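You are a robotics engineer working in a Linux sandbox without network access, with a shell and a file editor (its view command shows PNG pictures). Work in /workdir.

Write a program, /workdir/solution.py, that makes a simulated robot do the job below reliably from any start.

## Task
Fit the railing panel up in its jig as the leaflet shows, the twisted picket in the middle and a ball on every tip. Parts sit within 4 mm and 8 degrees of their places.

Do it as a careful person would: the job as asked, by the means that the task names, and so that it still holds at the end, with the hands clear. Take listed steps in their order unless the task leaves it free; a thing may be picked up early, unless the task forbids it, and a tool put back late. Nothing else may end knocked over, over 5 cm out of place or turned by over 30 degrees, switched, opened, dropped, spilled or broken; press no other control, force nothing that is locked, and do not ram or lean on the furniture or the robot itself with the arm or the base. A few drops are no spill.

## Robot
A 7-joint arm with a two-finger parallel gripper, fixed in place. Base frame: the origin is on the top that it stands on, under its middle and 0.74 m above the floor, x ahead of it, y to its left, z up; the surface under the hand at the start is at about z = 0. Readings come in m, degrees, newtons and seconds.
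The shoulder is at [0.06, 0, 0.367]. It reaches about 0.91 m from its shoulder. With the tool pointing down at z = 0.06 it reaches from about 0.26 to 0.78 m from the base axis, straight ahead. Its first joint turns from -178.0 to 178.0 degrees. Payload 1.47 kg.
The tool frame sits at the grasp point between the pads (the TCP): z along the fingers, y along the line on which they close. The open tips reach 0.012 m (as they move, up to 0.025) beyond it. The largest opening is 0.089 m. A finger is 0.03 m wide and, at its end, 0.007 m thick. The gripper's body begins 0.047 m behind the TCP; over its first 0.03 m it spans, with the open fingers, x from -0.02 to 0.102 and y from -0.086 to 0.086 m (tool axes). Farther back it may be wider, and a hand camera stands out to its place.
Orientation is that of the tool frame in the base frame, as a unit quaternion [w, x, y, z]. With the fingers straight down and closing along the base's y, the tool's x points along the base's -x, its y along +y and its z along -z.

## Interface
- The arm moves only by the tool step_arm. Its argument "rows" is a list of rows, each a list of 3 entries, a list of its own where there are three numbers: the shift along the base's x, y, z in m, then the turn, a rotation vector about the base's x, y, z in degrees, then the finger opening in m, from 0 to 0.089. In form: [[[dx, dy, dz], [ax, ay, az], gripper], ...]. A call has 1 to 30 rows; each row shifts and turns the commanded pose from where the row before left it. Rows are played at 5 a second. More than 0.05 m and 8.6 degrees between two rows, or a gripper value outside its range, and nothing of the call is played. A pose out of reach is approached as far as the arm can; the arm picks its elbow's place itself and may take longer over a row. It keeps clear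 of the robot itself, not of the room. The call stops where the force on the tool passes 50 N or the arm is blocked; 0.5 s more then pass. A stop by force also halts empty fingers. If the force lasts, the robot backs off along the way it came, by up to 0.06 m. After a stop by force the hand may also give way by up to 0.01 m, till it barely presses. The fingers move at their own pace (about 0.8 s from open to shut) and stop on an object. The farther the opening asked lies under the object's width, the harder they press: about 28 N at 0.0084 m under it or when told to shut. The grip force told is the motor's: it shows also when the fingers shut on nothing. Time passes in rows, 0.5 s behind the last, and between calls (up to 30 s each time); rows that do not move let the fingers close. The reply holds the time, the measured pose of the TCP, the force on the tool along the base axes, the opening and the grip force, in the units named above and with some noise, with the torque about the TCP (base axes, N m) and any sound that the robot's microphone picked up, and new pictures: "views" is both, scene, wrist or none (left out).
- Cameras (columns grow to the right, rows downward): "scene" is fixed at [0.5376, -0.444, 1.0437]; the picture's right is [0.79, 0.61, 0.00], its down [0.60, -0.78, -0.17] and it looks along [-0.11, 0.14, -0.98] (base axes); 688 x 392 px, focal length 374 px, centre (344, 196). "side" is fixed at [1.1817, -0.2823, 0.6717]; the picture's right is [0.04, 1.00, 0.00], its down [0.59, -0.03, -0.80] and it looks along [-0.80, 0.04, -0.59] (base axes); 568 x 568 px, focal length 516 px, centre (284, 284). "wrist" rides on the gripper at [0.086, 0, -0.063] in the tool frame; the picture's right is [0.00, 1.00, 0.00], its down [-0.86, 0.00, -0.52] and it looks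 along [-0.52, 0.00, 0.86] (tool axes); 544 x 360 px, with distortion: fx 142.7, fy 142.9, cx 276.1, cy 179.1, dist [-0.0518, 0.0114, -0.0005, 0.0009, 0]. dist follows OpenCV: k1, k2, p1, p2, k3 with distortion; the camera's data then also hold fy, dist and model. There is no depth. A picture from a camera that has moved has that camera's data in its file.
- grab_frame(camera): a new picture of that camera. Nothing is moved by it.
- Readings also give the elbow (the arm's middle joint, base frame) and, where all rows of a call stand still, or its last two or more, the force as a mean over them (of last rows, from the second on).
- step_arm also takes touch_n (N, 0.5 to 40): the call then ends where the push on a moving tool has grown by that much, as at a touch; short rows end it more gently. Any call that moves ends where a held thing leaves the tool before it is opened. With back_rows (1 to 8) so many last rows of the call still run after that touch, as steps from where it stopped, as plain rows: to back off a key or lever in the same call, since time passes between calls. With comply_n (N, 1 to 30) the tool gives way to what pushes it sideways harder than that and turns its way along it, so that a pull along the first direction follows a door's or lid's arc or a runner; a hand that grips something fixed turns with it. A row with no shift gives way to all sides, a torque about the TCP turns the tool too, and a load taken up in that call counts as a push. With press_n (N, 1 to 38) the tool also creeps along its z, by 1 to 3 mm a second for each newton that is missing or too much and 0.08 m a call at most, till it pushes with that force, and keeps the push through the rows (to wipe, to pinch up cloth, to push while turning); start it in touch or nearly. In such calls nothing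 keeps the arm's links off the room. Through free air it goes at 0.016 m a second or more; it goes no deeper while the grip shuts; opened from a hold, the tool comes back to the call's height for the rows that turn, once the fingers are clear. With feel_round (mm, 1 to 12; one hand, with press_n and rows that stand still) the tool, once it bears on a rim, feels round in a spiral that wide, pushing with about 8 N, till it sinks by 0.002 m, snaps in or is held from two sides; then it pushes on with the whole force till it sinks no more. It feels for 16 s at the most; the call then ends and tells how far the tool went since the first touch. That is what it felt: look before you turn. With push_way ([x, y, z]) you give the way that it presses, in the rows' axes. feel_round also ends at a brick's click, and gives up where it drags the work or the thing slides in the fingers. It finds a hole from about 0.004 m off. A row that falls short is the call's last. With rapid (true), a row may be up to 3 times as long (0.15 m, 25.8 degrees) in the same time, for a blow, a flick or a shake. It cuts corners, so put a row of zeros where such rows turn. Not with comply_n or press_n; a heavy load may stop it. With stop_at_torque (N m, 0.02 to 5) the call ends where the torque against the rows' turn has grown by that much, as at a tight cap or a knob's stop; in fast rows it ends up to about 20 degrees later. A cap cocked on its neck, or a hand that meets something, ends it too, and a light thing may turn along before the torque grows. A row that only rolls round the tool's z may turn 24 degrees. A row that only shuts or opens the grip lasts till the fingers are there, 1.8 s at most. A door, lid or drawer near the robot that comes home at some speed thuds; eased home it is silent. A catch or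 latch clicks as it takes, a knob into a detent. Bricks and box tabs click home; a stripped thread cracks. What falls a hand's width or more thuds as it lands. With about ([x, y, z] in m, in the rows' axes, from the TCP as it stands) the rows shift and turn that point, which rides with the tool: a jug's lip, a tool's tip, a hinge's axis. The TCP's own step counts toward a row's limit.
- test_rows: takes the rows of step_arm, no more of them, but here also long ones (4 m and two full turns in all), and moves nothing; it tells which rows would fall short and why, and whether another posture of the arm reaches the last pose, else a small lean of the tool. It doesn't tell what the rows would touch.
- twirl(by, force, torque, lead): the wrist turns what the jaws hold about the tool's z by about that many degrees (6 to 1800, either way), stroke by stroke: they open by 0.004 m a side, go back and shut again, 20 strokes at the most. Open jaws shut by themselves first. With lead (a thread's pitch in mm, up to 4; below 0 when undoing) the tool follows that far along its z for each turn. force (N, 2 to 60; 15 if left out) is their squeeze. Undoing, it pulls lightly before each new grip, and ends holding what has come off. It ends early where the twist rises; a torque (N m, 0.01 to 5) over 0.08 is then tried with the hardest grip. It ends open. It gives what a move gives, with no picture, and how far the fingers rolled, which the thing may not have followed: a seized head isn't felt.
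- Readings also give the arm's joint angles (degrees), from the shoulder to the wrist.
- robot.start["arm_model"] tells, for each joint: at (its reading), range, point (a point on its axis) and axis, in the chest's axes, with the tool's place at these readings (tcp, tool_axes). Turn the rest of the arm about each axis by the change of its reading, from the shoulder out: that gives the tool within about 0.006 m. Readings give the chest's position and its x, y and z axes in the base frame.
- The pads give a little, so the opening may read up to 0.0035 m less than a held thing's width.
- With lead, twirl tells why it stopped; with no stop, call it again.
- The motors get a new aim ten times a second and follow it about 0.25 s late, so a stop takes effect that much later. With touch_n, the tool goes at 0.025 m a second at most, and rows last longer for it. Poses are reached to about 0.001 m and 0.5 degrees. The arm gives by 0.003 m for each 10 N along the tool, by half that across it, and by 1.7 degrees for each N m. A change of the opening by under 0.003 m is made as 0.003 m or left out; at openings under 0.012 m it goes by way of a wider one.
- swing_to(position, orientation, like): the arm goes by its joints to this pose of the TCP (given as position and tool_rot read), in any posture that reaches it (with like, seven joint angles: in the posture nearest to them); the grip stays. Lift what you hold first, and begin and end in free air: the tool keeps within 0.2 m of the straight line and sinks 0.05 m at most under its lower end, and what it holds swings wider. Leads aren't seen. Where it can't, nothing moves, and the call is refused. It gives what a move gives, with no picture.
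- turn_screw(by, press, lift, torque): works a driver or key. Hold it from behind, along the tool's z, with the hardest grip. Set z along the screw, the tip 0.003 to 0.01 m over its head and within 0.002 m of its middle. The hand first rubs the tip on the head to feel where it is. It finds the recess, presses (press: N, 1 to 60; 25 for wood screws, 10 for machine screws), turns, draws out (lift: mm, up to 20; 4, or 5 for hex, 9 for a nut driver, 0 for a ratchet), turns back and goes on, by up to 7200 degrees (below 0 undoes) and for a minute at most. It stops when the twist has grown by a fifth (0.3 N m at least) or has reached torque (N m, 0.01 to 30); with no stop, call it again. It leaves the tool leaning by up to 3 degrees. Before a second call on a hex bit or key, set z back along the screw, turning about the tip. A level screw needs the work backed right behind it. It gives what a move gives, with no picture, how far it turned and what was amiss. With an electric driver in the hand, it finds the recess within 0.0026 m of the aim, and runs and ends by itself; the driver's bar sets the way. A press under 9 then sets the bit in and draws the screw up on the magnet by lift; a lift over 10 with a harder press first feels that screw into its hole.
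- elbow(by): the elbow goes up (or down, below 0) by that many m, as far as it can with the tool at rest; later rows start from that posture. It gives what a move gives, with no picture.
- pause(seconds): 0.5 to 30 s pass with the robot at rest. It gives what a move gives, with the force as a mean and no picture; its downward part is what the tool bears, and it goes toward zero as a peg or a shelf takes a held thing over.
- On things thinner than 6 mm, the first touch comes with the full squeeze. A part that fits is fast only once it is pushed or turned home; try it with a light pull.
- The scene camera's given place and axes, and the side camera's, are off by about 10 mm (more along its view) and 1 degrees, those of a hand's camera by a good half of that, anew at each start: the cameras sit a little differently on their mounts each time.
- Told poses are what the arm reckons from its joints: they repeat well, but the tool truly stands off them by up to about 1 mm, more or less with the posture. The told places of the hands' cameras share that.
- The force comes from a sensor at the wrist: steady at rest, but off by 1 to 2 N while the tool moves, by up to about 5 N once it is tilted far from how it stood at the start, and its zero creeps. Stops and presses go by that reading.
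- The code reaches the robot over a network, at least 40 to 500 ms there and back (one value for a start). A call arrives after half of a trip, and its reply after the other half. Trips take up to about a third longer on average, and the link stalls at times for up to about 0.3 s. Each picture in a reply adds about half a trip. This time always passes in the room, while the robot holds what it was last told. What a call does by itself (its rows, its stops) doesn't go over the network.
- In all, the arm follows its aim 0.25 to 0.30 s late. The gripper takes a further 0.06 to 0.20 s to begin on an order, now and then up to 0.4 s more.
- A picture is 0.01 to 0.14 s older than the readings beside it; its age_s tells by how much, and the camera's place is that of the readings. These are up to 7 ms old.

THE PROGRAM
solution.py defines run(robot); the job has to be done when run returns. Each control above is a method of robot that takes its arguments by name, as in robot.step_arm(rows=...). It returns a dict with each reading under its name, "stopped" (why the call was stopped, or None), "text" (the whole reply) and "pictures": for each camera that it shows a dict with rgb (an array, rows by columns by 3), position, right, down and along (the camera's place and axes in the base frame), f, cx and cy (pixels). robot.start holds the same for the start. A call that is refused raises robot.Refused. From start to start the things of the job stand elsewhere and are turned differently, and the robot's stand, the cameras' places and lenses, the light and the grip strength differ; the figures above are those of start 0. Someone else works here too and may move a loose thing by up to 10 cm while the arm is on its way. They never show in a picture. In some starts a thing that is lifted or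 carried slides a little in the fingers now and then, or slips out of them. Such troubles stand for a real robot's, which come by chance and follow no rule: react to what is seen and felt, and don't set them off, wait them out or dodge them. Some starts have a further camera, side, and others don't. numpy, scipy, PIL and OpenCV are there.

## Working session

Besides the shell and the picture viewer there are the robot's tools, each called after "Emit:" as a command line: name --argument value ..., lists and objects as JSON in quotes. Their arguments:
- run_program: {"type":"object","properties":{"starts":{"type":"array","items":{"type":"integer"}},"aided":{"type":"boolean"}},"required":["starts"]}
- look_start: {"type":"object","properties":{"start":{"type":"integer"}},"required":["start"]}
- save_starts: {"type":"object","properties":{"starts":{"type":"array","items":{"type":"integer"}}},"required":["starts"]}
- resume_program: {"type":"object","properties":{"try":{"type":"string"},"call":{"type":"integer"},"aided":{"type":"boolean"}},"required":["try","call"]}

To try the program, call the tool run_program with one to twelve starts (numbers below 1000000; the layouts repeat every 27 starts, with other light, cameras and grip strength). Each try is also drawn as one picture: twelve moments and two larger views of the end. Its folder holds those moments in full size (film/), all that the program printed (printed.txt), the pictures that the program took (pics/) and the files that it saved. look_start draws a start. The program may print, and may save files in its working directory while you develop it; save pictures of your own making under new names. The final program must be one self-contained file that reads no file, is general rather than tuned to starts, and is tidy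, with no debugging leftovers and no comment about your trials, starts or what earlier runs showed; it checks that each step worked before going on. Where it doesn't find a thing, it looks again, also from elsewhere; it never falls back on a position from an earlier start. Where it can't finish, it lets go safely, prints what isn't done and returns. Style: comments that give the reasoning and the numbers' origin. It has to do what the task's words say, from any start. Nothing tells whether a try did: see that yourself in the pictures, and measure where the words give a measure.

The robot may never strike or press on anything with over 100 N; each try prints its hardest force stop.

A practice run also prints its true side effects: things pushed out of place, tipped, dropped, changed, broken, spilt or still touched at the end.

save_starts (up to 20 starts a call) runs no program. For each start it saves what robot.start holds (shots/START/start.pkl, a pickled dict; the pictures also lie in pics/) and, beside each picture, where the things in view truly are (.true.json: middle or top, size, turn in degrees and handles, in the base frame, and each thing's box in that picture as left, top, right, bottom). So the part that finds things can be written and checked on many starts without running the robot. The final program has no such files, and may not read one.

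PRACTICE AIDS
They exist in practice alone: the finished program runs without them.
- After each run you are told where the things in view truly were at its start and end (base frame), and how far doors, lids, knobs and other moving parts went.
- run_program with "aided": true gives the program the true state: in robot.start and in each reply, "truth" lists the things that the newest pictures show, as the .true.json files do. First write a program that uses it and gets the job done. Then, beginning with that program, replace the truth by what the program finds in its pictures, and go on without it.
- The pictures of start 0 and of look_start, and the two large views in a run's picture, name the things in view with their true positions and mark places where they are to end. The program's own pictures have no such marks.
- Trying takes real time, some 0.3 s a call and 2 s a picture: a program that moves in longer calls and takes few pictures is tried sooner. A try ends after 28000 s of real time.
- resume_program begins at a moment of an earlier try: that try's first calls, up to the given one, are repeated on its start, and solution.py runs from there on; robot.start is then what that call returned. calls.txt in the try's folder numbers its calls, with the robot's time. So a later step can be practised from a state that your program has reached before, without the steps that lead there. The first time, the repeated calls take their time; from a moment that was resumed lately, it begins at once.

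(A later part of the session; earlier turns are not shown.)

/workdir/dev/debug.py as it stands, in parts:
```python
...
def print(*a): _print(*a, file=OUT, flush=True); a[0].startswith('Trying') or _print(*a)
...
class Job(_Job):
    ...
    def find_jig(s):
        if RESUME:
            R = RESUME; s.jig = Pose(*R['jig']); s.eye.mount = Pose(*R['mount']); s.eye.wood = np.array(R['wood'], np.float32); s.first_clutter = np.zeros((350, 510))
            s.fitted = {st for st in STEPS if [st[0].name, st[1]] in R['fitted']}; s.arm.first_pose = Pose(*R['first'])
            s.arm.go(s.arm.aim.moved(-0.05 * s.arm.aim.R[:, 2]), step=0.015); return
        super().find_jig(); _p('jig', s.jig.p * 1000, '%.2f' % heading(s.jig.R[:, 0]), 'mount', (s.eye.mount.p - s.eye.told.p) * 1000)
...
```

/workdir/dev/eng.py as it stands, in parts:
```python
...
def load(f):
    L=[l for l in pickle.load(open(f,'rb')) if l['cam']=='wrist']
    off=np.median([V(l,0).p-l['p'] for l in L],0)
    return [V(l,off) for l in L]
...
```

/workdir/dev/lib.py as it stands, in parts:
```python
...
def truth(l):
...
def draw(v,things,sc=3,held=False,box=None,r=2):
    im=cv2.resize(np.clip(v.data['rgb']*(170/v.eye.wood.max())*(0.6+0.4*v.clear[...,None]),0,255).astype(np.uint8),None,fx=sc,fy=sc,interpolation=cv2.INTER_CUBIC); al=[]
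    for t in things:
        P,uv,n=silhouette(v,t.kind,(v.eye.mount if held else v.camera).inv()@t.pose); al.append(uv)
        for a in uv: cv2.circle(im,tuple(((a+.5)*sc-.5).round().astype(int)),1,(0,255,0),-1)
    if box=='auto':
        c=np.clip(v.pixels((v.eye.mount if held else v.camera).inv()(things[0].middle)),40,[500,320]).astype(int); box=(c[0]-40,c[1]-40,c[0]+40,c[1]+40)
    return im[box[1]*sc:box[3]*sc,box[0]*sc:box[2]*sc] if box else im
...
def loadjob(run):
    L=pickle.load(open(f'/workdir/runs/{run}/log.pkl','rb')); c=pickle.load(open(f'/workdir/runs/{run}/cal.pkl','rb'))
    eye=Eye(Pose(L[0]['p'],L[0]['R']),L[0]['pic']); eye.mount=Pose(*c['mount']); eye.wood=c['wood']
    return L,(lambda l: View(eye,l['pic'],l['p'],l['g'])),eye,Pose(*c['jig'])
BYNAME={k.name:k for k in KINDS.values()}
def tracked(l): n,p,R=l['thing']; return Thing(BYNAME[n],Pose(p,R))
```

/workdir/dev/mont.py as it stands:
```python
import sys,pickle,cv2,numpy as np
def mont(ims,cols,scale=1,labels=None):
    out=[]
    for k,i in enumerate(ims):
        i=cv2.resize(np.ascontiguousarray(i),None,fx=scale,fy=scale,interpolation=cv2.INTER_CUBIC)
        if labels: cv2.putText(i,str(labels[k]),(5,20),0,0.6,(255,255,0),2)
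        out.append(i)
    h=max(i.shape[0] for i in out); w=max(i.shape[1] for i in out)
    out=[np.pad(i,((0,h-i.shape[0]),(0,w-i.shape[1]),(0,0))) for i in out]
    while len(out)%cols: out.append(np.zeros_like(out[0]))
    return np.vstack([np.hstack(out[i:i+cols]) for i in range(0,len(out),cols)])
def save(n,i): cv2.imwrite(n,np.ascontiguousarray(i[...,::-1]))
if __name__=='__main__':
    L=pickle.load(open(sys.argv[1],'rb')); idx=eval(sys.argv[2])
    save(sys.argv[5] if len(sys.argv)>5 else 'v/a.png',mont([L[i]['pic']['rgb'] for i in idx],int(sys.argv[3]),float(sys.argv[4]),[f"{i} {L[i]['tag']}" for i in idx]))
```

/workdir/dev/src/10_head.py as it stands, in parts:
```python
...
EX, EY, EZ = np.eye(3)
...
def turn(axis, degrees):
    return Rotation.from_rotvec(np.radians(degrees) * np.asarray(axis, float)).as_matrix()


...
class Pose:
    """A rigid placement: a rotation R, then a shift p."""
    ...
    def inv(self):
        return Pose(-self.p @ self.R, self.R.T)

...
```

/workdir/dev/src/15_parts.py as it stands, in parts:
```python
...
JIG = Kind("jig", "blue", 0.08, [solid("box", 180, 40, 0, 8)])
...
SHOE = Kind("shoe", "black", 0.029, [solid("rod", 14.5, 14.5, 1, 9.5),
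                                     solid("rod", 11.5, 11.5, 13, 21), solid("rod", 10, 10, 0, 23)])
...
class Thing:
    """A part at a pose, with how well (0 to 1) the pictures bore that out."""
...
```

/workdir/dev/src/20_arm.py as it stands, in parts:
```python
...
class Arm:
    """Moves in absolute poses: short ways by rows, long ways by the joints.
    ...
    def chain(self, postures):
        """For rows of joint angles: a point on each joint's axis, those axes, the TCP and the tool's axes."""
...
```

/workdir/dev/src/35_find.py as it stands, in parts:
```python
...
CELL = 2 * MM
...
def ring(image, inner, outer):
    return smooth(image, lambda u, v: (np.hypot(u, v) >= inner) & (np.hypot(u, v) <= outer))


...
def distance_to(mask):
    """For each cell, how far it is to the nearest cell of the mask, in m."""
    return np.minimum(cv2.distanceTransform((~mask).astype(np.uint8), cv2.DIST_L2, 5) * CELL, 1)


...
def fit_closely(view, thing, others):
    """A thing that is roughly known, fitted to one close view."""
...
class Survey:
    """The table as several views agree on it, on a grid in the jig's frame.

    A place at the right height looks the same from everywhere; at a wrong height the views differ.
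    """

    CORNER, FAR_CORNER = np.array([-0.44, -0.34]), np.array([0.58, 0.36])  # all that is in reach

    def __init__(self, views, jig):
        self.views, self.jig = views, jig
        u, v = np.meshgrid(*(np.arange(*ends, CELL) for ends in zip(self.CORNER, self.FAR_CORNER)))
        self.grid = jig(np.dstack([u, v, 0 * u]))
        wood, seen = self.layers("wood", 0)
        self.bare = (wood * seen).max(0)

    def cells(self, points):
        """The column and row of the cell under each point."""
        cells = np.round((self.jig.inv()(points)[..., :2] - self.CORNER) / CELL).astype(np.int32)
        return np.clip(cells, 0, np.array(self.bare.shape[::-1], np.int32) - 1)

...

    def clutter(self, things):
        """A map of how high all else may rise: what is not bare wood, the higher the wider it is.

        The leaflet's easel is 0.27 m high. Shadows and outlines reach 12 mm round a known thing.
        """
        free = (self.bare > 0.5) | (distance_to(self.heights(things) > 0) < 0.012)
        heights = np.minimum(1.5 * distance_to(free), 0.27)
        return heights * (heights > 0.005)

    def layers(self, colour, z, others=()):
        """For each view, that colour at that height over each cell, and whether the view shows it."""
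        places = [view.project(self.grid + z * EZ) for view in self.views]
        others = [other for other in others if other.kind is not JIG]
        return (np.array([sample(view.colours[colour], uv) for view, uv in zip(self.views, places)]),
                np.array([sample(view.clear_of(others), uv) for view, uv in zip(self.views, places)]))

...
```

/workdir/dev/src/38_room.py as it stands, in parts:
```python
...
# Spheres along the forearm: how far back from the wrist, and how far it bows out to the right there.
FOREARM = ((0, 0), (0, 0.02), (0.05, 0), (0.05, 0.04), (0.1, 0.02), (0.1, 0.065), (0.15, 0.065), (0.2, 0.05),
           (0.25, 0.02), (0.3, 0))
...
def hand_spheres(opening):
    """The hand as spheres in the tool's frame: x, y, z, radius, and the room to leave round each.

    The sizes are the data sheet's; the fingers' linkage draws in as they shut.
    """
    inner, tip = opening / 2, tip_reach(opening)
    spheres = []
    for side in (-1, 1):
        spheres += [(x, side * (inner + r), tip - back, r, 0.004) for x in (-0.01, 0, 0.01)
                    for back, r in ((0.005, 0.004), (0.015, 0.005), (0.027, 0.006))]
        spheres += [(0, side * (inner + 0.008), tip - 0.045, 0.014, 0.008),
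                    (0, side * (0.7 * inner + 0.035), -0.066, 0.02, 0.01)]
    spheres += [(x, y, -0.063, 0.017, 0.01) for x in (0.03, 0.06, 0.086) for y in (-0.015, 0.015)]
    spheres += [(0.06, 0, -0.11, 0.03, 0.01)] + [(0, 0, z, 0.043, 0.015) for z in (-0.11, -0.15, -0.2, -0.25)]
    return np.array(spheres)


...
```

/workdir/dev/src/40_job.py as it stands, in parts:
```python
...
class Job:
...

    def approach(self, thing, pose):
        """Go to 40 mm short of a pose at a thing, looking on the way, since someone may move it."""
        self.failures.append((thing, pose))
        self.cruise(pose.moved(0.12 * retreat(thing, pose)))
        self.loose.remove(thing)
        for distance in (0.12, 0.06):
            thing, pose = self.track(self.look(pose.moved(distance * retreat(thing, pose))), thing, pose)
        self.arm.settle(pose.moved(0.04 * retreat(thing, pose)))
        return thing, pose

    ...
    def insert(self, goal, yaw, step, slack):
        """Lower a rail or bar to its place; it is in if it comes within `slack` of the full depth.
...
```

View /workdir/runs/030_start0/film.png

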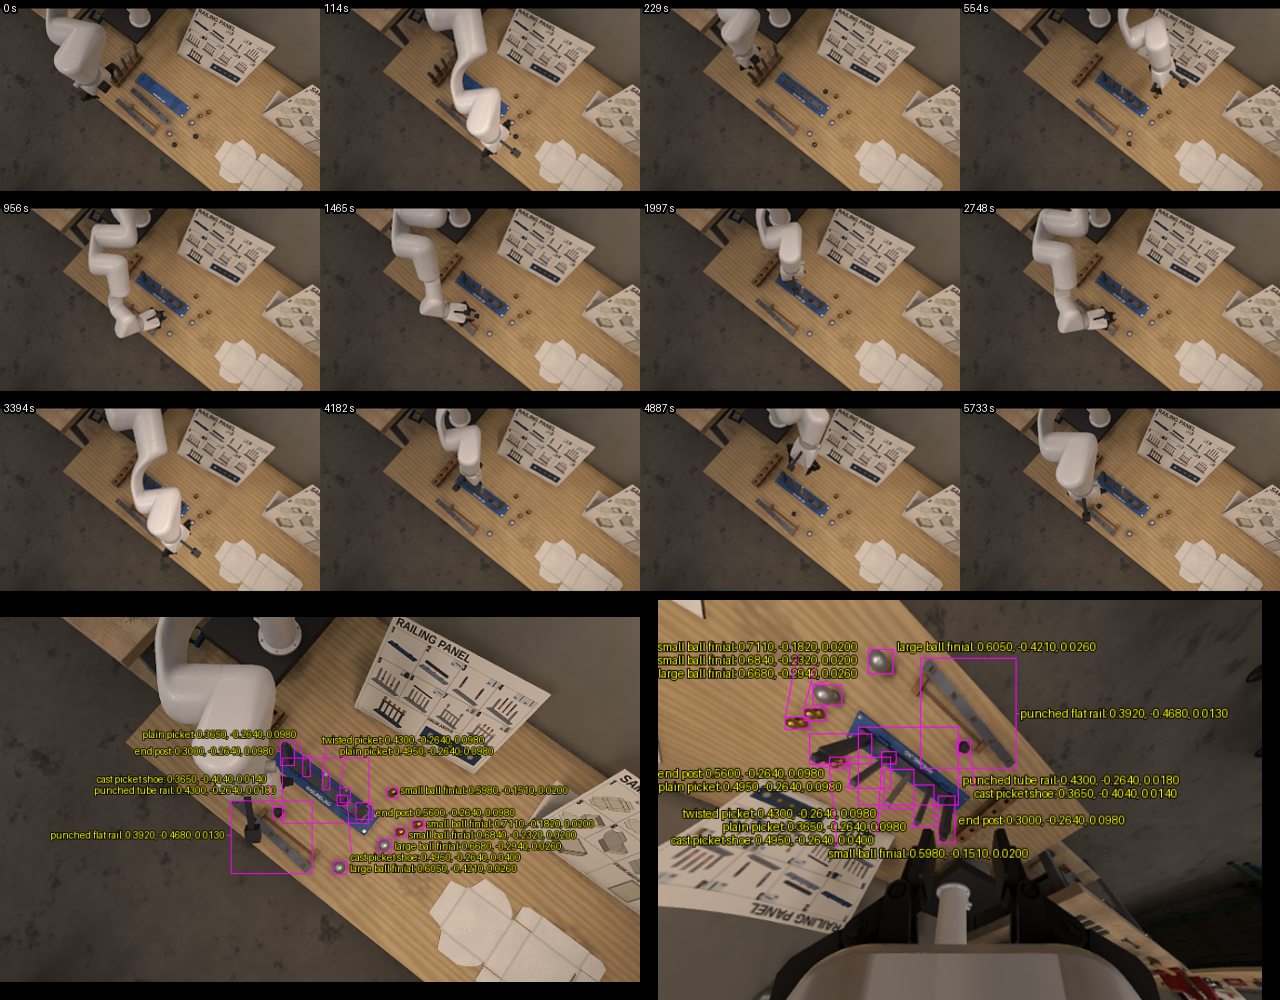

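```bash
cd /workdir; sed -n '106,116p' runs/030_start10/joints.txt; grep "c9[0-9] \|c1[01][0-9] " runs/030_start10/dbg.txt | cut -c1-170; echo; sed -n '680,696p' runs/030_start3/joints.txt; grep "c68[0-9] \|c69[0-9] " runs/030_start3/dbg.txt | cut -c1-170; python3 - <<'EOF'
import pickle
for r in ('030_start3','030_start10'):
    L=pickle.load(open(f'/workdir/runs/{r}/log.pkl','rb')); s={}
    for l in L:
        for t in l['truth']:
            if not any(k in t['name'] for k in ('rail','post','picket','ball')): s[t['name']]=t
    for t in s.values(): print(r,{k:t[k] for k in t if k!='box'})
EOF
```

```text
106 step_arm 218.9 [ 761 -338   28] [-26  78   0  50   1  30  -3]  g28.8
107 step_arm 220.5 [ 747 -331   65] [-26  67   0  64   1  27  -3]  g28.8
108 step_arm 221.9 [ 747 -331  109] [-26  62   0  67   1  30  -3]  g28.8
109 swing_to 223.6 [ 668 -220  107] [-14  42  -5 106  15  11  -6] [0 0 0 0 0 0 0] g28.8
110 swing_to 225.4 [ 503 -162  109] [ -2  22 -11 144  26  -7  -8] [ 0  0  0  0 -3  0  2] g28.8
111 step_arm 226.4 [ 504 -161   69] [-11  29  -2 142  24 -14  -7]  g28.8
112 step_arm 227.2 [ 504 -161   41] [-14  35   1 140  22 -18  -6]  g28.8
113 step_arm 229.5 [ 504 -162   29] [-15  38   2 139  22 -19  -6]  g28.8
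114 step_arm 231.1 [ 504 -162   29] [-15  38   2 139  22 -19  -6]  g42.8
115 step_arm 232.7 [ 503 -161   89] [ -8  25  -5 143  25 -10  -8]  g42.8
116 step_arm 235.4 [ 503 -161  283] [ 39 -15 -58 140 -34  30  36]  g39.6
[c97 v31] ROUND 2s kept 12 of 12; missing 0; shoe[ 766 -340  5] 1.00
[c97 v31] FETCH t=200 shoe[ 766 -340  5] 1.00 cost 22 [ 761 -337   28] y156 l22
[c102 v32]    track 1.00  d [-0.1 -0.  -0. ] err[-1.7  0.3 -1.1] tilt 0
[c103 v33]    track 1.00  d [-0.5 -0.  -0. ] err[-2.2  0.3 -1.1] tilt 0
[c105 v34]    track 0.96  d [-0.1  0.1  0. ] err[-2.3  0.4 -1.1] tilt 0
[c106 v34]    width 28.8
[c113 v34] TEXT step_arm the wrist leant on something, up to 5 N
[c113 v34]    set_down  dz 0.3 [ 504 -162   29] y150 l22
[c115 v34] LAID 0s shoe[ 509 -164  5] 1.00
[c115 v34] FETCH t=233 end p[ 169 -324  98] 0.90 cost 74 [ 169 -324  164] y360 l0

680 step_arm 1375.4 [ 672 -167   25] [-15  58   0  81   0  41  10]  g40.0
681 step_arm 1377.5 [ 672 -168   25] [-15  58   0  81   0  41  10]  g23.7
682 step_arm 1379.0 [ 672 -167   65] [-15  53   0  83   0  44  10]  g23.7
683 step_arm 1380.2 [ 673 -167   66] [-15  52   0  83   0  44  10]  g23.7
684 swing_to 1381.7 [ 609 -144   66] [-14  42  -1 104   1  34  45] [ 1  0 -1  0  1  0  0] g23.7
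685 step_arm 1382.8 [ 609 -144   37] [-14  46  -1 103   1  32  44]  g23.7
686 step_arm 1385.2 [ 610 -144   25] [-14  47  -1 102   2  31  44]  g23.7
687 step_arm 1387.1 [ 610 -144   25] [-14  47  -1 102   2  31  44]  g37.1
688 step_arm 1388.8 [ 609 -145   85] [-13  39  -2 104   2  36  44]  g37.1
689 step_arm 1390.4 [ 609 -144   97] [-13  38  -2 105   2  38  44]  g40.3
690 swing_to 1392.0 [ 558 -112   78] [ -4  36  -3 112 -29  41  80] [ 1  0 -1  0  1  0 -1] g40.3
691 swing_to 1393.7 [540 -94  80] [  5  34  -3 120 -61  45 117] [ 1  0 -1  0  1 -1  0] g40.3
692 swing_to 1395.5 [555 -52  97] [ 12  32  -2 128 -94  50 155] [0 0 0 0 0 0 0] g40.3
693 step_arm 1397.0 [534 -16 125] [ 16  26   1 132 -87  53 152]  g40.3
694 step_arm 1398.7 [535 -16 280] [ 15   2   3 135 -72  57 128]  g88.3
695 swing_to 1400.9 [ 481 -113  245] [  4   0  -7 135 -40  50  65] [ 9  0 -9  0  0  0  0] g88.3
696 swing_to 1403.0 [ 458 -190  246] [ -6  -2 -18 134  -9  44   3] [ 19   0 -19   0  -1   0   1] g88.3
[c680 v178]    track 0.79  d [-0.4  0.5 -0.1] err[-0.9  0.4  0.3] tilt 90
[c681 v178]    width 23.7
[c686 v178]    set_down  dz -0.0 [ 610 -144   25] y120 l0
[c688 v178] LAID 0s small[ 610 -145  12](z-0.00 h120) 1.00
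[c688 v178] FETCH t=1389 small[ 610 -145  12](z-0.00 h120) 1.00 cost 0 [ 605 -137   28] y120 l55
[c692 v178] TEXT swing_to the wrist leant on something, up to 20 N
[c692 v178] STOP swing_to the arm was blocked (hand on something outside); the commanded pose is now the measured one
030_start3 {'name': 'leaflet', 'centre': [0.529, 0.155, 0.133], 'size': [0.42, 0.193, 0.265], 'yaw': 1.0, 'tilt': 0, 'foot_top_z': [0.0, 0.265]}
030_start10 {'name': 'leaflet', 'centre': [0.42, -0.032, 0.133], 'size': [0.42, 0.193, 0.265], 'yaw': 13.0, 'tilt': 0, 'foot_top_z': [0.0, 0.265]}
```

View /workdir/runs/030_start3/film.png

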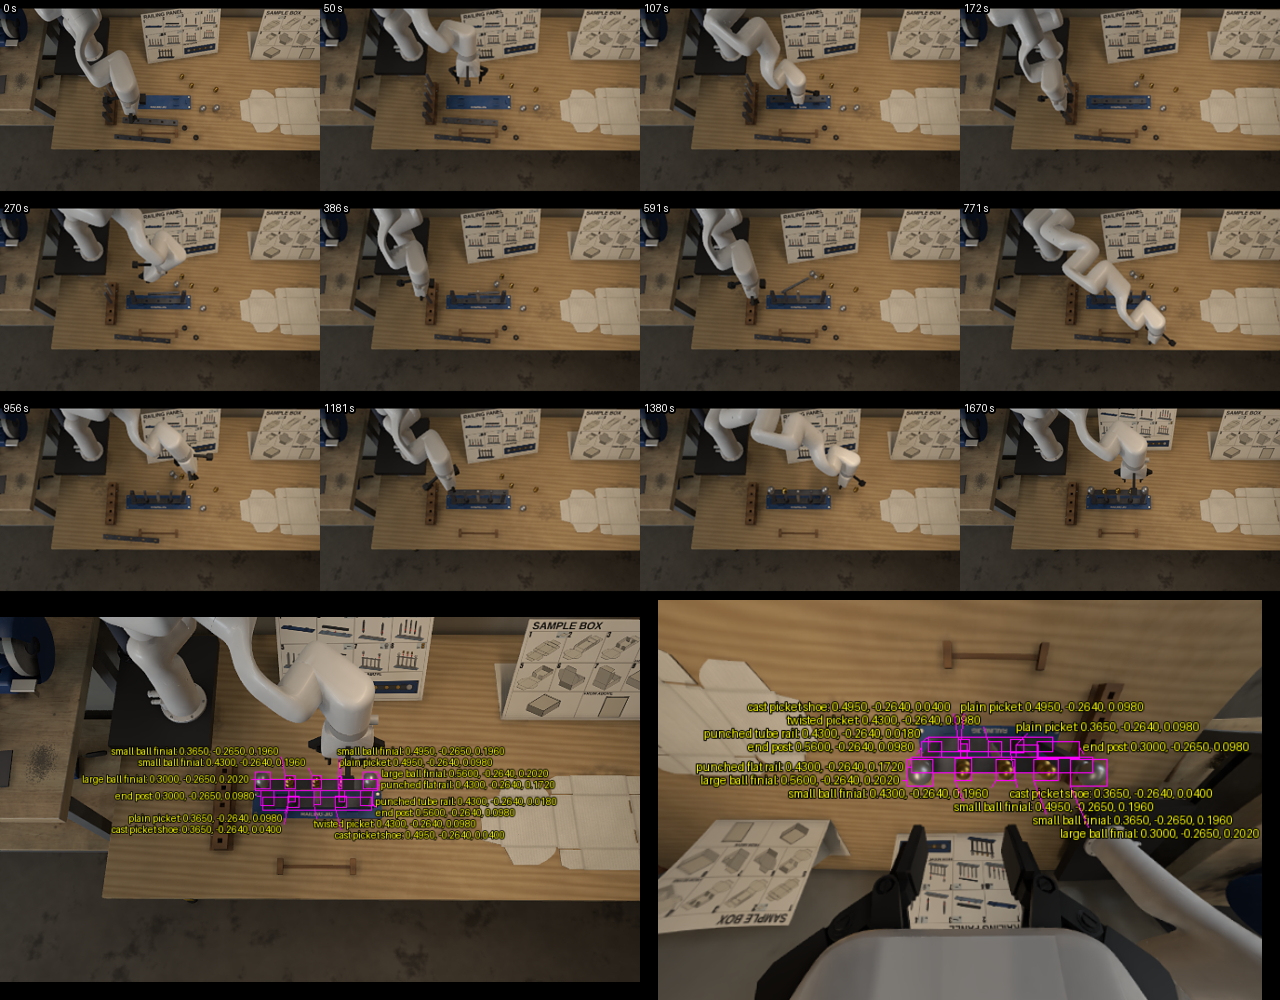

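```bash
cd /workdir; cat dev/t17.py | head -50; cat > dev/t33.py <<'EOF'
from lib import *
class FakeRobot:
    class Refused(Exception): pass
def mkarm(run):
    c=pickle.load(open(f'/workdir/runs/{run}/cal.pkl','rb')); r=FakeRobot(); x,y,z,w=Rotation.from_matrix(c['first'][1]).as_quat()
    r.start={**c['start'],'position':c['first'][0],'tool_rot':[w,x,y,z],'joint angles':c['start']['arm_model']['at'],'grip_width':.089}
    return Arm(r)
if __name__=='__main__':
  for run,q,c,yaw in (('030_start10',[-15,38,2,139,22,-19,-6],[.42,-.032,0],13),('030_start3',[12,32,-2,128,-94,50,155],[.529,.155,0],1)):
    arm=mkarm(run); P,A,tcp,R=arm.chain(np.array([q],float)); leaf=Pose(c,turn(EZ,yaw)).inv()
    print(run); 
    for i in range(7): print(i,P[0,i]*1000,'leaf',leaf(P[0,i])*1000,'axis',leaf.R@A[0,i]*10)
    print('tcp',tcp*1000,leaf(tcp[0])*1000, leaf.R@R[0][:,2]*10)
EOF
cd dev; python3 t33.py
```

```text
# offline look_round on logged views: python3 dev/t17.py run first [plan]
import sys; sys.path.insert(0,'/workdir/dev')
from lib import *
run,first=sys.argv[1],int(sys.argv[2]); L,mk,eye,jig=loadjob(run)
class Rb:
    start=pickle.load(open('/workdir/shots/0/start.pkl','rb'))
def d(t): return '%s%s%s %.2f' % (t.kind.name[:5], np.round(t.middle * 1000).astype(int), '' if t.upright else '(z%.2f h%.0f)' % (t.pose.R[2, 2],heading(t.axis)), t.score)
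J=Job(Rb); J.eye=eye; J.jig=jig; J.fitted={(BYNAME[n],h) for n,h in L[first]['fitted']}
F0=J.fitted; J.fitted=set(); J.look_from=lambda *a:[mk(l) for l in L[6:14]]; J.first_clutter=np.zeros((350,510))
if first>6: J.look_round(); J.first_clutter=J.clutter
J.fitted=F0; J.loose=[Thing(BYNAME[n],Pose(p,R)) for n,p,R in L[first].get('loose',[])]; old=list(J.loose)
J.look_from=lambda *a:[mk(l) for l in L[first:first+8]]; J.arm.rise=lambda *a:None
_sel=select
def select(found,wanted,k):
    print('  cand:','; '.join(d(t) for t in sorted(found,key=lambda t:-t.score)[:7])); return _sel(found,wanted,k)
t0=time.time(); import lib; lib.select=select; J.look_round(); print('%.0fs'%(time.time()-t0),'new:','; '.join(d(t) for t in J.loose if t not in old))
seen={}
for l in L[first:first+8]: seen.update({(t['name'],tuple(t['centre'])):t for t in l['truth']})
for t in seen.values():
    if any(k in t['name'] for k in KINDS) and min([np.linalg.norm(x.pose([0,0,{SHOE:.0115,LARGE:.026,SMALL:.0205}.get(x.kind,0)])-t['centre']) for x in J.loose+J.panel(J.fitted)])>.005: print('UNSEEN',t['name'],t['centre'],t['yaw'],t['tilt'])
ps=lambda p:'%s y%.0f l%.0f'%(np.round(p.p*1000).astype(int),(heading(p.R[:,1])-90)%360,np.degrees(np.arcsin(p.R[2,0]))) if p else None
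if len(sys.argv)>3:
    for t in J.loose:
        if sys.argv[3] in t.kind.name:
            t0=time.time(); c,p=J.choose_grip(t); print(d(t),'%.0f'%c,ps(p),'%.1fs'%(time.time()-t0)); room=J.room(without=t)
            if t.kind not in FITTINGS and not t.on_end:
                for w in room.ways_to_rake(t): print('  way',w,[('%.0f'%c,ps(p)) for c,p in J.rank(t,rakes(t,w),room,w)[:2]])
030_start10
0 [ 60.1   0.  366.9] leaf [-343.5  112.1  366.9] axis [ 0.  0. 10.]
1 [ 60.1   0.  366.9] leaf [-343.5  112.1  366.9] axis [4.7 8.8 0. ]
2 [234.4 -46.7 597.8] leaf [-184.1   27.4  597.8] axis [ 5.4 -2.9  7.9]
3 [274.8 -55.6 565.4] leaf [-146.8    9.6  565.4] axis [4.4 9.  0.2]
4 [369.3 -70.6 227.6] leaf [-58.1 -26.3 227.6] axis [  0.6  -0.  -10. ]
5 [369.3 -70.6 227.6] leaf [-58.1 -26.3 227.6] axis [7.5 6.6 0.4]
6 [ 457.2 -130.2  164.9] leaf [  14.2 -104.1  164.9] axis [ 2.7 -2.5 -9.3]
tcp [[ 505.1 -157.2   25.6]] [  54.7 -141.2   25.6] [ 2.7 -2.5 -9.3]
030_start3
0 [ 59.8   0.1 366.9] leaf [-471.8 -146.7  366.9] axis [ 0.  0. 10.]
1 [ 59.8   0.1 366.9] leaf [-471.8 -146.7  366.9] axis [-1.9  9.8  0. ]
2 [211.7  32.4 615.4] leaf [-319.4 -117.   615.4] axis [5.2 1.  8.5]
3 [255.6  39.9 587.6] leaf [-275.4 -110.3  587.6] axis [-1.6  9.9 -0.2]
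4 [443.5  68.5 292.3] leaf [-87.  -85.  292.3] axis [ 3.4  0.4 -9.4]
5 [443.5  68.5 292.3] leaf [-87.  -85.  292.3] axis [-9.1 -2.3 -3.4]
6 [490.7  49.1 180.1] leaf [ -40.2 -105.2  180.1] axis [ 3.9 -7.2 -5.7]
tcp [[551.4 -57.8  94.5]] [  18.7 -213.2   94.5] [ 3.9 -7.2 -5.7]
```

View /workdir/runs/030_start10/film.png

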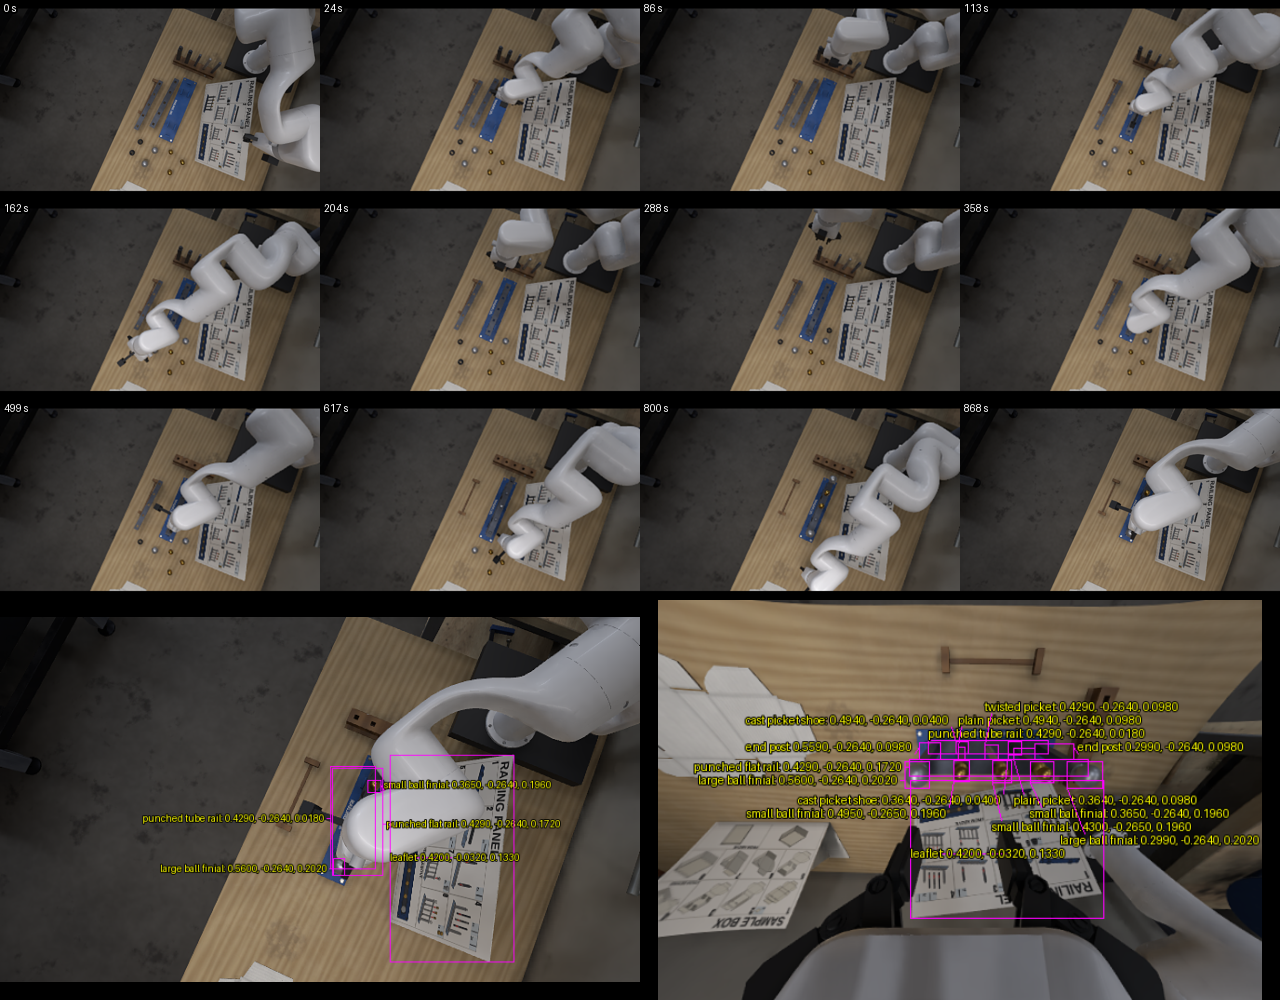

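```bash
cd /workdir/dev; export OMP_NUM_THREADS=1; cat > t34.py <<'EOF'
from lib import *
Survey.FAR_CORNER=np.array([.58,.5])
ims=[]
for run in sys.argv[1:]:
    L,mk,eye,jig=loadjob(run); S=Survey([mk(l) for l in L[6:14]],jig)
    things=[Thing(JIG,jig)]+[Thing(BYNAME[n],Pose(p,R)) for n,p,R in L[14]['loose']]
    h=S.clutter(things); im=cv2.applyColorMap((h/.27*255).astype(np.uint8),cv2.COLORMAP_VIRIDIS)[...,::-1].copy(); im[(S.bare>.5)&(h==0)]=(200,170,120)
    leaf=[t for l in L for t in l['truth'] if t['name']=='leaflet']
    if leaf:
        t=leaf[0]; P=Pose([*t['centre'][:2],0],turn(EZ,t['yaw']))
        cv2.polylines(im,[S.cells(P([[-.21,-.0965,0],[.21,-.0965,0],[.21,.0375,0],[-.21,.0375,0]]))],True,(255,0,0),1)
        q=P.inv()(S.grid); true=np.where((abs(q[...,0])<.21)&(q[...,1]>-.0965)&(q[...,1]<.0375),(q[...,1]+.0965)*1.97,0); print(run,t['centre'],t['yaw'],'short by up to %.0f'%((true-h).max()*1000))
    ims.append(im[::-1])
save('/tmp/a.png',mont(ims,2)) if False else cv2.imwrite('/tmp/a.png',np.vstack([np.hstack(ims[i:i+2]) for i in range(0,len(ims),2)])[...,::-1])
EOF
python3 t34.py 030_start10 030_start3 030_start0 030_start23; python3 - <<'EOF'
import json,glob,os
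for s in range(27):
    o={}
    for f in glob.glob(f'/workdir/shots/{s}/pics/*.true.json'):
        d=json.load(open(f)); d=d['things'] if isinstance(d,dict) else d
        for t in d:
            if not any(k in t['name'] for k in ('rail','post','picket','ball')): o[t['name']]=(t['centre'],t['yaw'])
    print(s,o)
EOF
```

```text
030_start10 [0.421, -0.033, 0.133] 13.0 short by up to 254
030_start3 [0.556, 0.103, 0.133] 10.0 short by up to 264
030_start0 [0.54, 0.12, 0.133] 7.0 short by up to 264
030_start23 [1.04, -0.094, 0.135] 79.0 short by up to 180
0 {}
1 {}
2 {'leaflet': ([0.509, -0.005, 0.133], 0.0)}
3 {}
4 {}
5 {}
6 {'leaflet': ([0.561, 0.069, 0.133], 7.0)}
7 {}
8 {}
9 {'leaflet': ([0.468, 0.104, 0.133], -20.0)}
10 {'leaflet': ([0.421, -0.033, 0.133], 13.0)}
11 {'leaflet': ([0.531, 0.12, 0.133], 2.0)}
12 {}
13 {}
14 {}
15 {}
16 {'leaflet': ([0.489, 0.12, 0.133], -4.0)}
17 {}
18 {}
19 {'leaflet': ([0.426, 0.053, 0.133], 0.0)}
20 {}
21 {'leaflet': ([0.383, 0.141, 0.133], -1.0)}
22 {'leaflet': ([0.482, 0.003, 0.133], 3.0)}
23 {}
24 {}
25 {'leaflet': ([0.488, 0.096, 0.133], -17.0)}
26 {}
```

View /tmp/a.png

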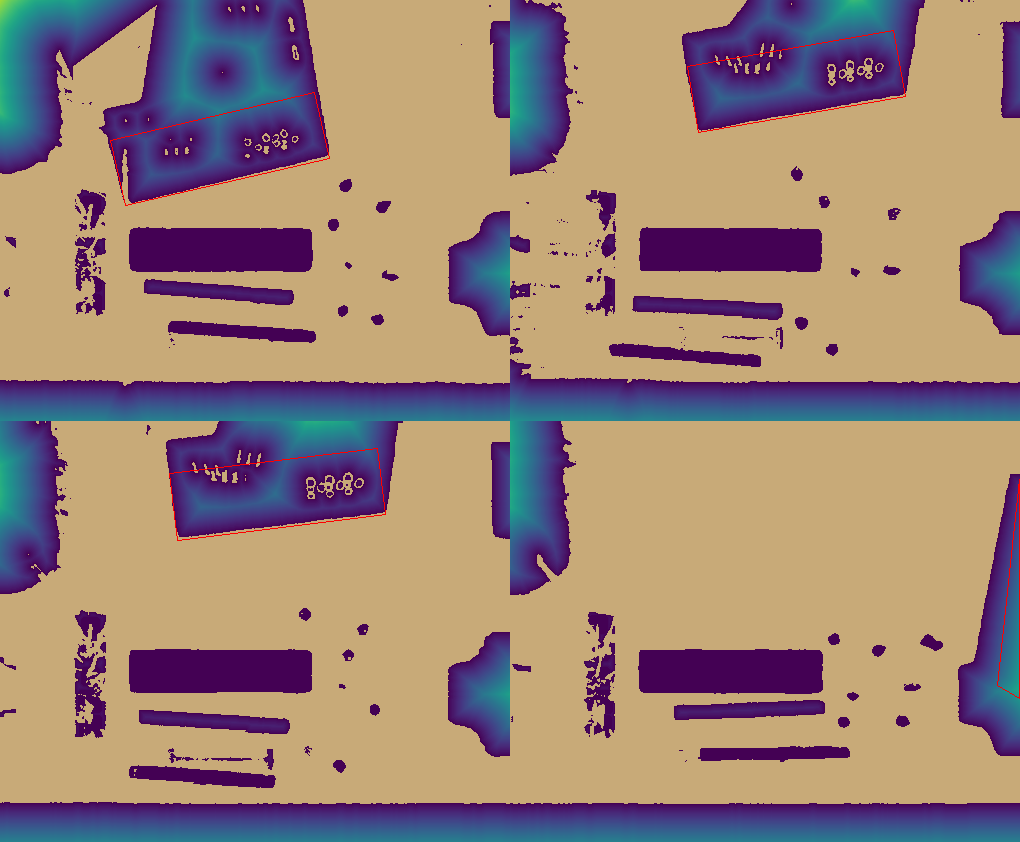

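```bash
cd /workdir/dev; export OMP_NUM_THREADS=1; cat > /tmp/e2.py <<'EOF'
import sys; sys.path.insert(0,'/workdir/dev'); from ed import *
sub(F,"np.array([0.58, 0.36])  # all that is in reach","np.array([0.58, 0.46])  # all that is in reach")
cut(F,'''    def clutter(self, things):''','''    def layers(self''','''    def clutter(self, things):
        """A map of how high all else may rise: what is not bare wood, the higher the wider it is."""
        # Shadows and outlines reach 12 mm round a known thing.
        other = (self.bare < 0.5) & (distance_to(self.heights(things) > 0) > 0.012)
        across = self.jig.inv()(self.grid)[..., 1]
        # To the jig's right the table ends, and nothing stands there.
        heights = np.minimum(1.5 * distance_to(~other), np.where(across < -0.2, 0.02, 0.27))
        # To its left the leaflet's easel rises by 2 in 1 to 0.27 m, and its sides are sheer.
        # Parts of the print look like wood, so it is known by being mostly something else.
        wide = distance_to(ring(other.astype(np.float32), 0, 0.04) > 0.8) < 0.03
        depth = np.cumsum(wide & (across > 0.08), 0) * CELL
        easel = cv2.dilate(np.minimum(2 * depth + 0.02, 0.27) * wide * (depth > 0), np.ones((1, 41)))
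        return np.maximum(heights * (heights > 0.005), easel)

''')
sub(R,'''    spheres += [(0.06, 0, -0.11, 0.03, 0.01)] + [(0, 0, z, 0.043, 0.015) for z in (-0.11, -0.15, -0.2, -0.25)]''',
'''    spheres += [(0.06, 0, -0.11, 0.03, 0.01)] + [(0, 0, z, 0.043, 0.015) for z in (-0.11, -0.15, -0.19, -0.23, -0.27)]''')
sub(R,'FOREARM = ((0, 0), (0, 0.02),','FOREARM = ((0, -0.01), (0, 0.02),')
sub(D,'np.zeros((350, 510))','np.zeros((400, 510))')
EOF
python3 /tmp/e2.py; sed -i 's/(350,510)/(400,510)/' t17.py; sed -i '/FAR_CORNER/d' t34.py; python3 t34.py 030_start10 030_start3 030_start0 030_start23
```

```text
030_start10 [0.421, -0.033, 0.133] 13.0 short by up to 11
030_start3 [0.556, 0.103, 0.133] 10.0 short by up to 0
030_start0 [0.54, 0.12, 0.133] 7.0 short by up to 0
030_start23 [1.04, -0.094, 0.135] 79.0 short by up to 180
```

View /tmp/a.png

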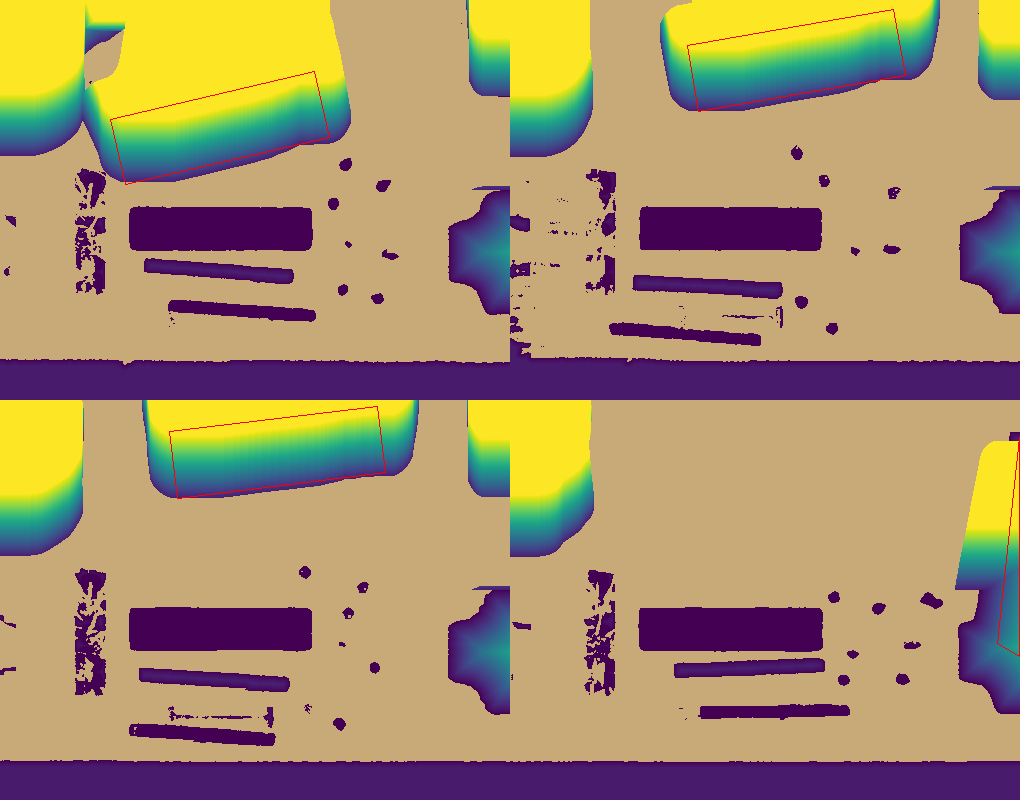

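```bash
cd /workdir/dev; export OMP_NUM_THREADS=1; cat t29.py; cat > t35.py <<'EOF'
from lib import *
L,mk,eye,jig=loadjob('030_start0'); ims=[]; last=None
for i,l in enumerate(L):
    if 'thing' in l and tracked(l).kind is SHOE and i>70 and l['tag']=='approach':
        t=min([t for t in truth(l) if t.kind is SHOE],key=lambda t:np.linalg.norm(t.t['centre']-tracked(l).middle)); key=(t.t['tilt'],tracked(l).pose.R[2,2].round())
        if key!=last and np.linalg.norm(l['p']-t.t['centre'])<.1:
            last=key; v=mk(l); s=fit_closely(v,tracked(l),[]); im=draw(v,[s],4,box='auto'); cv2.putText(im,'%d t%d z%.1f s%.2f'%(i,t.t['tilt'],s.pose.R[2,2],s.score),(3,15),0,.55,(255,255,255),1); ims.append(im); print(i,t.t)
ims=ims[:8]; ims+=[0*ims[0]]*(-len(ims)%4)
cv2.imwrite('/tmp/a.png',np.vstack([np.hstack(ims[i:i+4]) for i in range(0,len(ims),4)])[...,::-1])
EOF
python3 t35.py | cut -c1-170
```

```text
# fittings in all logged look-rounds: python3 dev/t29.py kind [verbose]
from lib import *
import os,lib
from multiprocessing import Pool
K=KINDS[sys.argv[1]]; V=len(sys.argv)>2
def centre(t): return t.pose([0,0,{SHOE:.0115,LARGE:.026,SMALL:.0205}.get(t.kind,0)])
def groups(run):
    L=pickle.load(open(f'/workdir/runs/{run}/log.pkl','rb')); i=0; old=None
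    while i+8<=len(L):
        if all(l['tag']=='look_round' and l['truth'] for l in L[i:i+8]) and L[i+7]['p'][2]<L[i]['p'][2]-.01:
            key=sorted({(tuple(t['centre']),t['tilt']) for l in L[i:i+8] for t in l['truth'] if sys.argv[1] in t['name'] and t['centre'][2]<.06 and t['centre'][2]>-.01})
            if key and (key!=old or (i//8)%3==0): yield run,i
            old=key; i+=8
        else: i+=1
def one(a):
    run,i=a; L,mk,eye,jig=loadjob(run); S=Survey([mk(l) for l in L[i:i+8]],jig); seen={}
    for l in L[i:i+8]: seen.update({(t.t['name'],tuple(t.t['centre'])):t for t in truth(l)})
    others=[Thing(JIG,jig)]+[t for t in seen.values() if (t.kind not in FITTINGS and (t.t['tilt']<6) or t.t['centre'][2]>.06)]
    ts=[t for t in seen.values() if t.kind is K and -.01<t.t['centre'][2]<.039 and np.hypot(*t.pose.p[:2])<.9]
    found=S.fittings(K,others); out=[]; st=[]
    for t in ts:
        c=np.array(t.t['centre']); near=[f for f in found if np.linalg.norm(centre(f)-c)<.02]; up=t.t['tilt']<20
        f=max(near,key=lambda f:f.score) if near else None
        e=np.linalg.norm(centre(f)-c)*1000 if f else 99; ok=f and f.score>LEAST_SCORE[K] and f.upright==up and e<4.5; st.append((bool(ok),up,f.score if f else 0))
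        if V or not ok: out.append('%s v%d %s tilt %d -> %s'%(run,i,c*1000,t.t['tilt'],'%.2f up=%d e%.1f other %.2f'%(f.score,f.upright,e,max(refit(S.nearest_views(c),resting(K,(f.middle+d)*[1,1,0],R),others,(4,3,2,1.5,1.5)).score for d in .006*np.array([EX,-EX,EY,-EY]) for R in ([lying(K,a) for a in range(0,360,45)] if up else [np.eye(3)])) if V else 0) if f else 'NONE'))
    false=[f for f in found if all(np.linalg.norm(centre(f)-t.t['centre'])>.03 for t in ts)]
    for f in false:
        if f.score>LEAST_SCORE[K]-.1: out.append('%s v%d FALSE %s %.2f up=%d'%(run,i,f.middle*1000,f.score,f.upright))
    return out,st
if __name__=='__main__':
    G=[g for run in sorted(os.listdir('/workdir/runs')) if run>='022' and os.path.exists(f'/workdir/runs/{run}/cal.pkl') for g in groups(run)]
    cv2.setNumThreads(1); R=Pool(os.cpu_count()).map(one,G,1)
    for o,_ in R:
        for l in o: print(l)
    st=np.array([s for _,x in R for s in x]); print('lowest',np.sort(st[:,2])[:6]*100); print(len(G),'rounds; standing ok %d/%d, fallen ok %d/%d'%(st[st[:,1]==1,0].sum(),(st[:,1]==1).sum(),st[st[:,1]==0,0].sum(),(st[:,1]==0).sum()))
76 {'name': 'cast picket shoe', 'centre': [0.636, -0.468, 0.014], 'size': [0.029, 0.029, 0.023], 'yaw': -52.0, 'tilt': 102, 'foot_top_z': [-0.007, 0.035]}
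89 {'name': 'cast picket shoe', 'centre': [0.629, -0.464, 0.015], 'size': [0.029, 0.029, 0.023], 'yaw': -36.0, 'tilt': 90, 'foot_top_z': [-0.004, 0.034]}
135 {'name': 'cast picket shoe', 'centre': [0.508, -0.37, 0.015], 'size': [0.029, 0.029, 0.023], 'yaw': -30.0, 'tilt': 90, 'foot_top_z': [-0.005, 0.035]}
148 {'name': 'cast picket shoe', 'centre': [0.508, -0.371, 0.014], 'size': [0.029, 0.029, 0.023], 'yaw': -30.0, 'tilt': 90, 'foot_top_z': [-0.006, 0.034]}
161 {'name': 'cast picket shoe', 'centre': [0.495, -0.404, 0.014], 'size': [0.029, 0.029, 0.023], 'yaw': 14.0, 'tilt': 102, 'foot_top_z': [-0.008, 0.036]}
216 {'name': 'cast picket shoe', 'centre': [0.487, -0.388, 0.014], 'size': [0.029, 0.029, 0.023], 'yaw': -51.0, 'tilt': 101, 'foot_top_z': [-0.008, 0.036]}
233 {'name': 'cast picket shoe', 'centre': [0.486, -0.389, 0.015], 'size': [0.029, 0.029, 0.023], 'yaw': -39.0, 'tilt': 90, 'foot_top_z': [-0.005, 0.034]}
363 {'name': 'cast picket shoe', 'centre': [0.482, -0.397, 0.014], 'size': [0.029, 0.029, 0.023], 'yaw': -32.0, 'tilt': 102, 'foot_top_z': [-0.007, 0.036]}
376 {'name': 'cast picket shoe', 'centre': [0.482, -0.396, 0.014], 'size': [0.029, 0.029, 0.023], 'yaw': -32.0, 'tilt': 102, 'foot_top_z': [-0.007, 0.036]}
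389 {'name': 'cast picket shoe', 'centre': [0.484, -0.396, 0.015], 'size': [0.029, 0.029, 0.023], 'yaw': -9.0, 'tilt': 90, 'foot_top_z': [-0.005, 0.035]}
418 {'name': 'cast picket shoe', 'centre': [0.486, -0.39, 0.015], 'size': [0.029, 0.029, 0.023], 'yaw': -60.0, 'tilt': 90, 'foot_top_z': [-0.006, 0.035]}
431 {'name': 'cast picket shoe', 'centre': [0.479, -0.385, 0.014], 'size': [0.029, 0.029, 0.023], 'yaw': -56.0, 'tilt': 102, 'foot_top_z': [-0.004, 0.033]}
444 {'name': 'cast picket shoe', 'centre': [0.48, -0.387, 0.014], 'size': [0.029, 0.029, 0.023], 'yaw': -56.0, 'tilt': 102, 'foot_top_z': [-0.006, 0.035]}
461 {'name': 'cast picket shoe', 'centre': [0.481, -0.388, 0.015], 'size': [0.029, 0.029, 0.023], 'yaw': -39.0, 'tilt': 90, 'foot_top_z': [-0.004, 0.033]}
474 {'name': 'cast picket shoe', 'centre': [0.474, -0.387, 0.014], 'size': [0.029, 0.029, 0.023], 'yaw': -40.0, 'tilt': 102, 'foot_top_z': [-0.005, 0.033]}
487 {'name': 'cast picket shoe', 'centre': [0.473, -0.387, 0.014], 'size': [0.029, 0.029, 0.023], 'yaw': -40.0, 'tilt': 102, 'foot_top_z': [-0.005, 0.033]}
500 {'name': 'cast picket shoe', 'centre': [0.474, -0.386, 0.014], 'size': [0.029, 0.029, 0.023], 'yaw': -10.0, 'tilt': 90, 'foot_top_z': [-0.003, 0.031]}
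513 {'name': 'cast picket shoe', 'centre': [0.475, -0.385, 0.014], 'size': [0.029, 0.029, 0.023], 'yaw': -8.0, 'tilt': 90, 'foot_top_z': [-0.003, 0.031]}
542 {'name': 'cast picket shoe', 'centre': [0.432, -0.405, 0.014], 'size': [0.029, 0.029, 0.023], 'yaw': -62.0, 'tilt': 102, 'foot_top_z': [-0.005, 0.033]}
568 {'name': 'cast picket shoe', 'centre': [0.433, -0.405, 0.014], 'size': [0.029, 0.029, 0.023], 'yaw': -61.0, 'tilt': 102, 'foot_top_z': [-0.005, 0.033]}
597 {'name': 'cast picket shoe', 'centre': [0.37, -0.408, 0.014], 'size': [0.029, 0.029, 0.023], 'yaw': 121.0, 'tilt': 102, 'foot_top_z': [-0.005, 0.033]}
```

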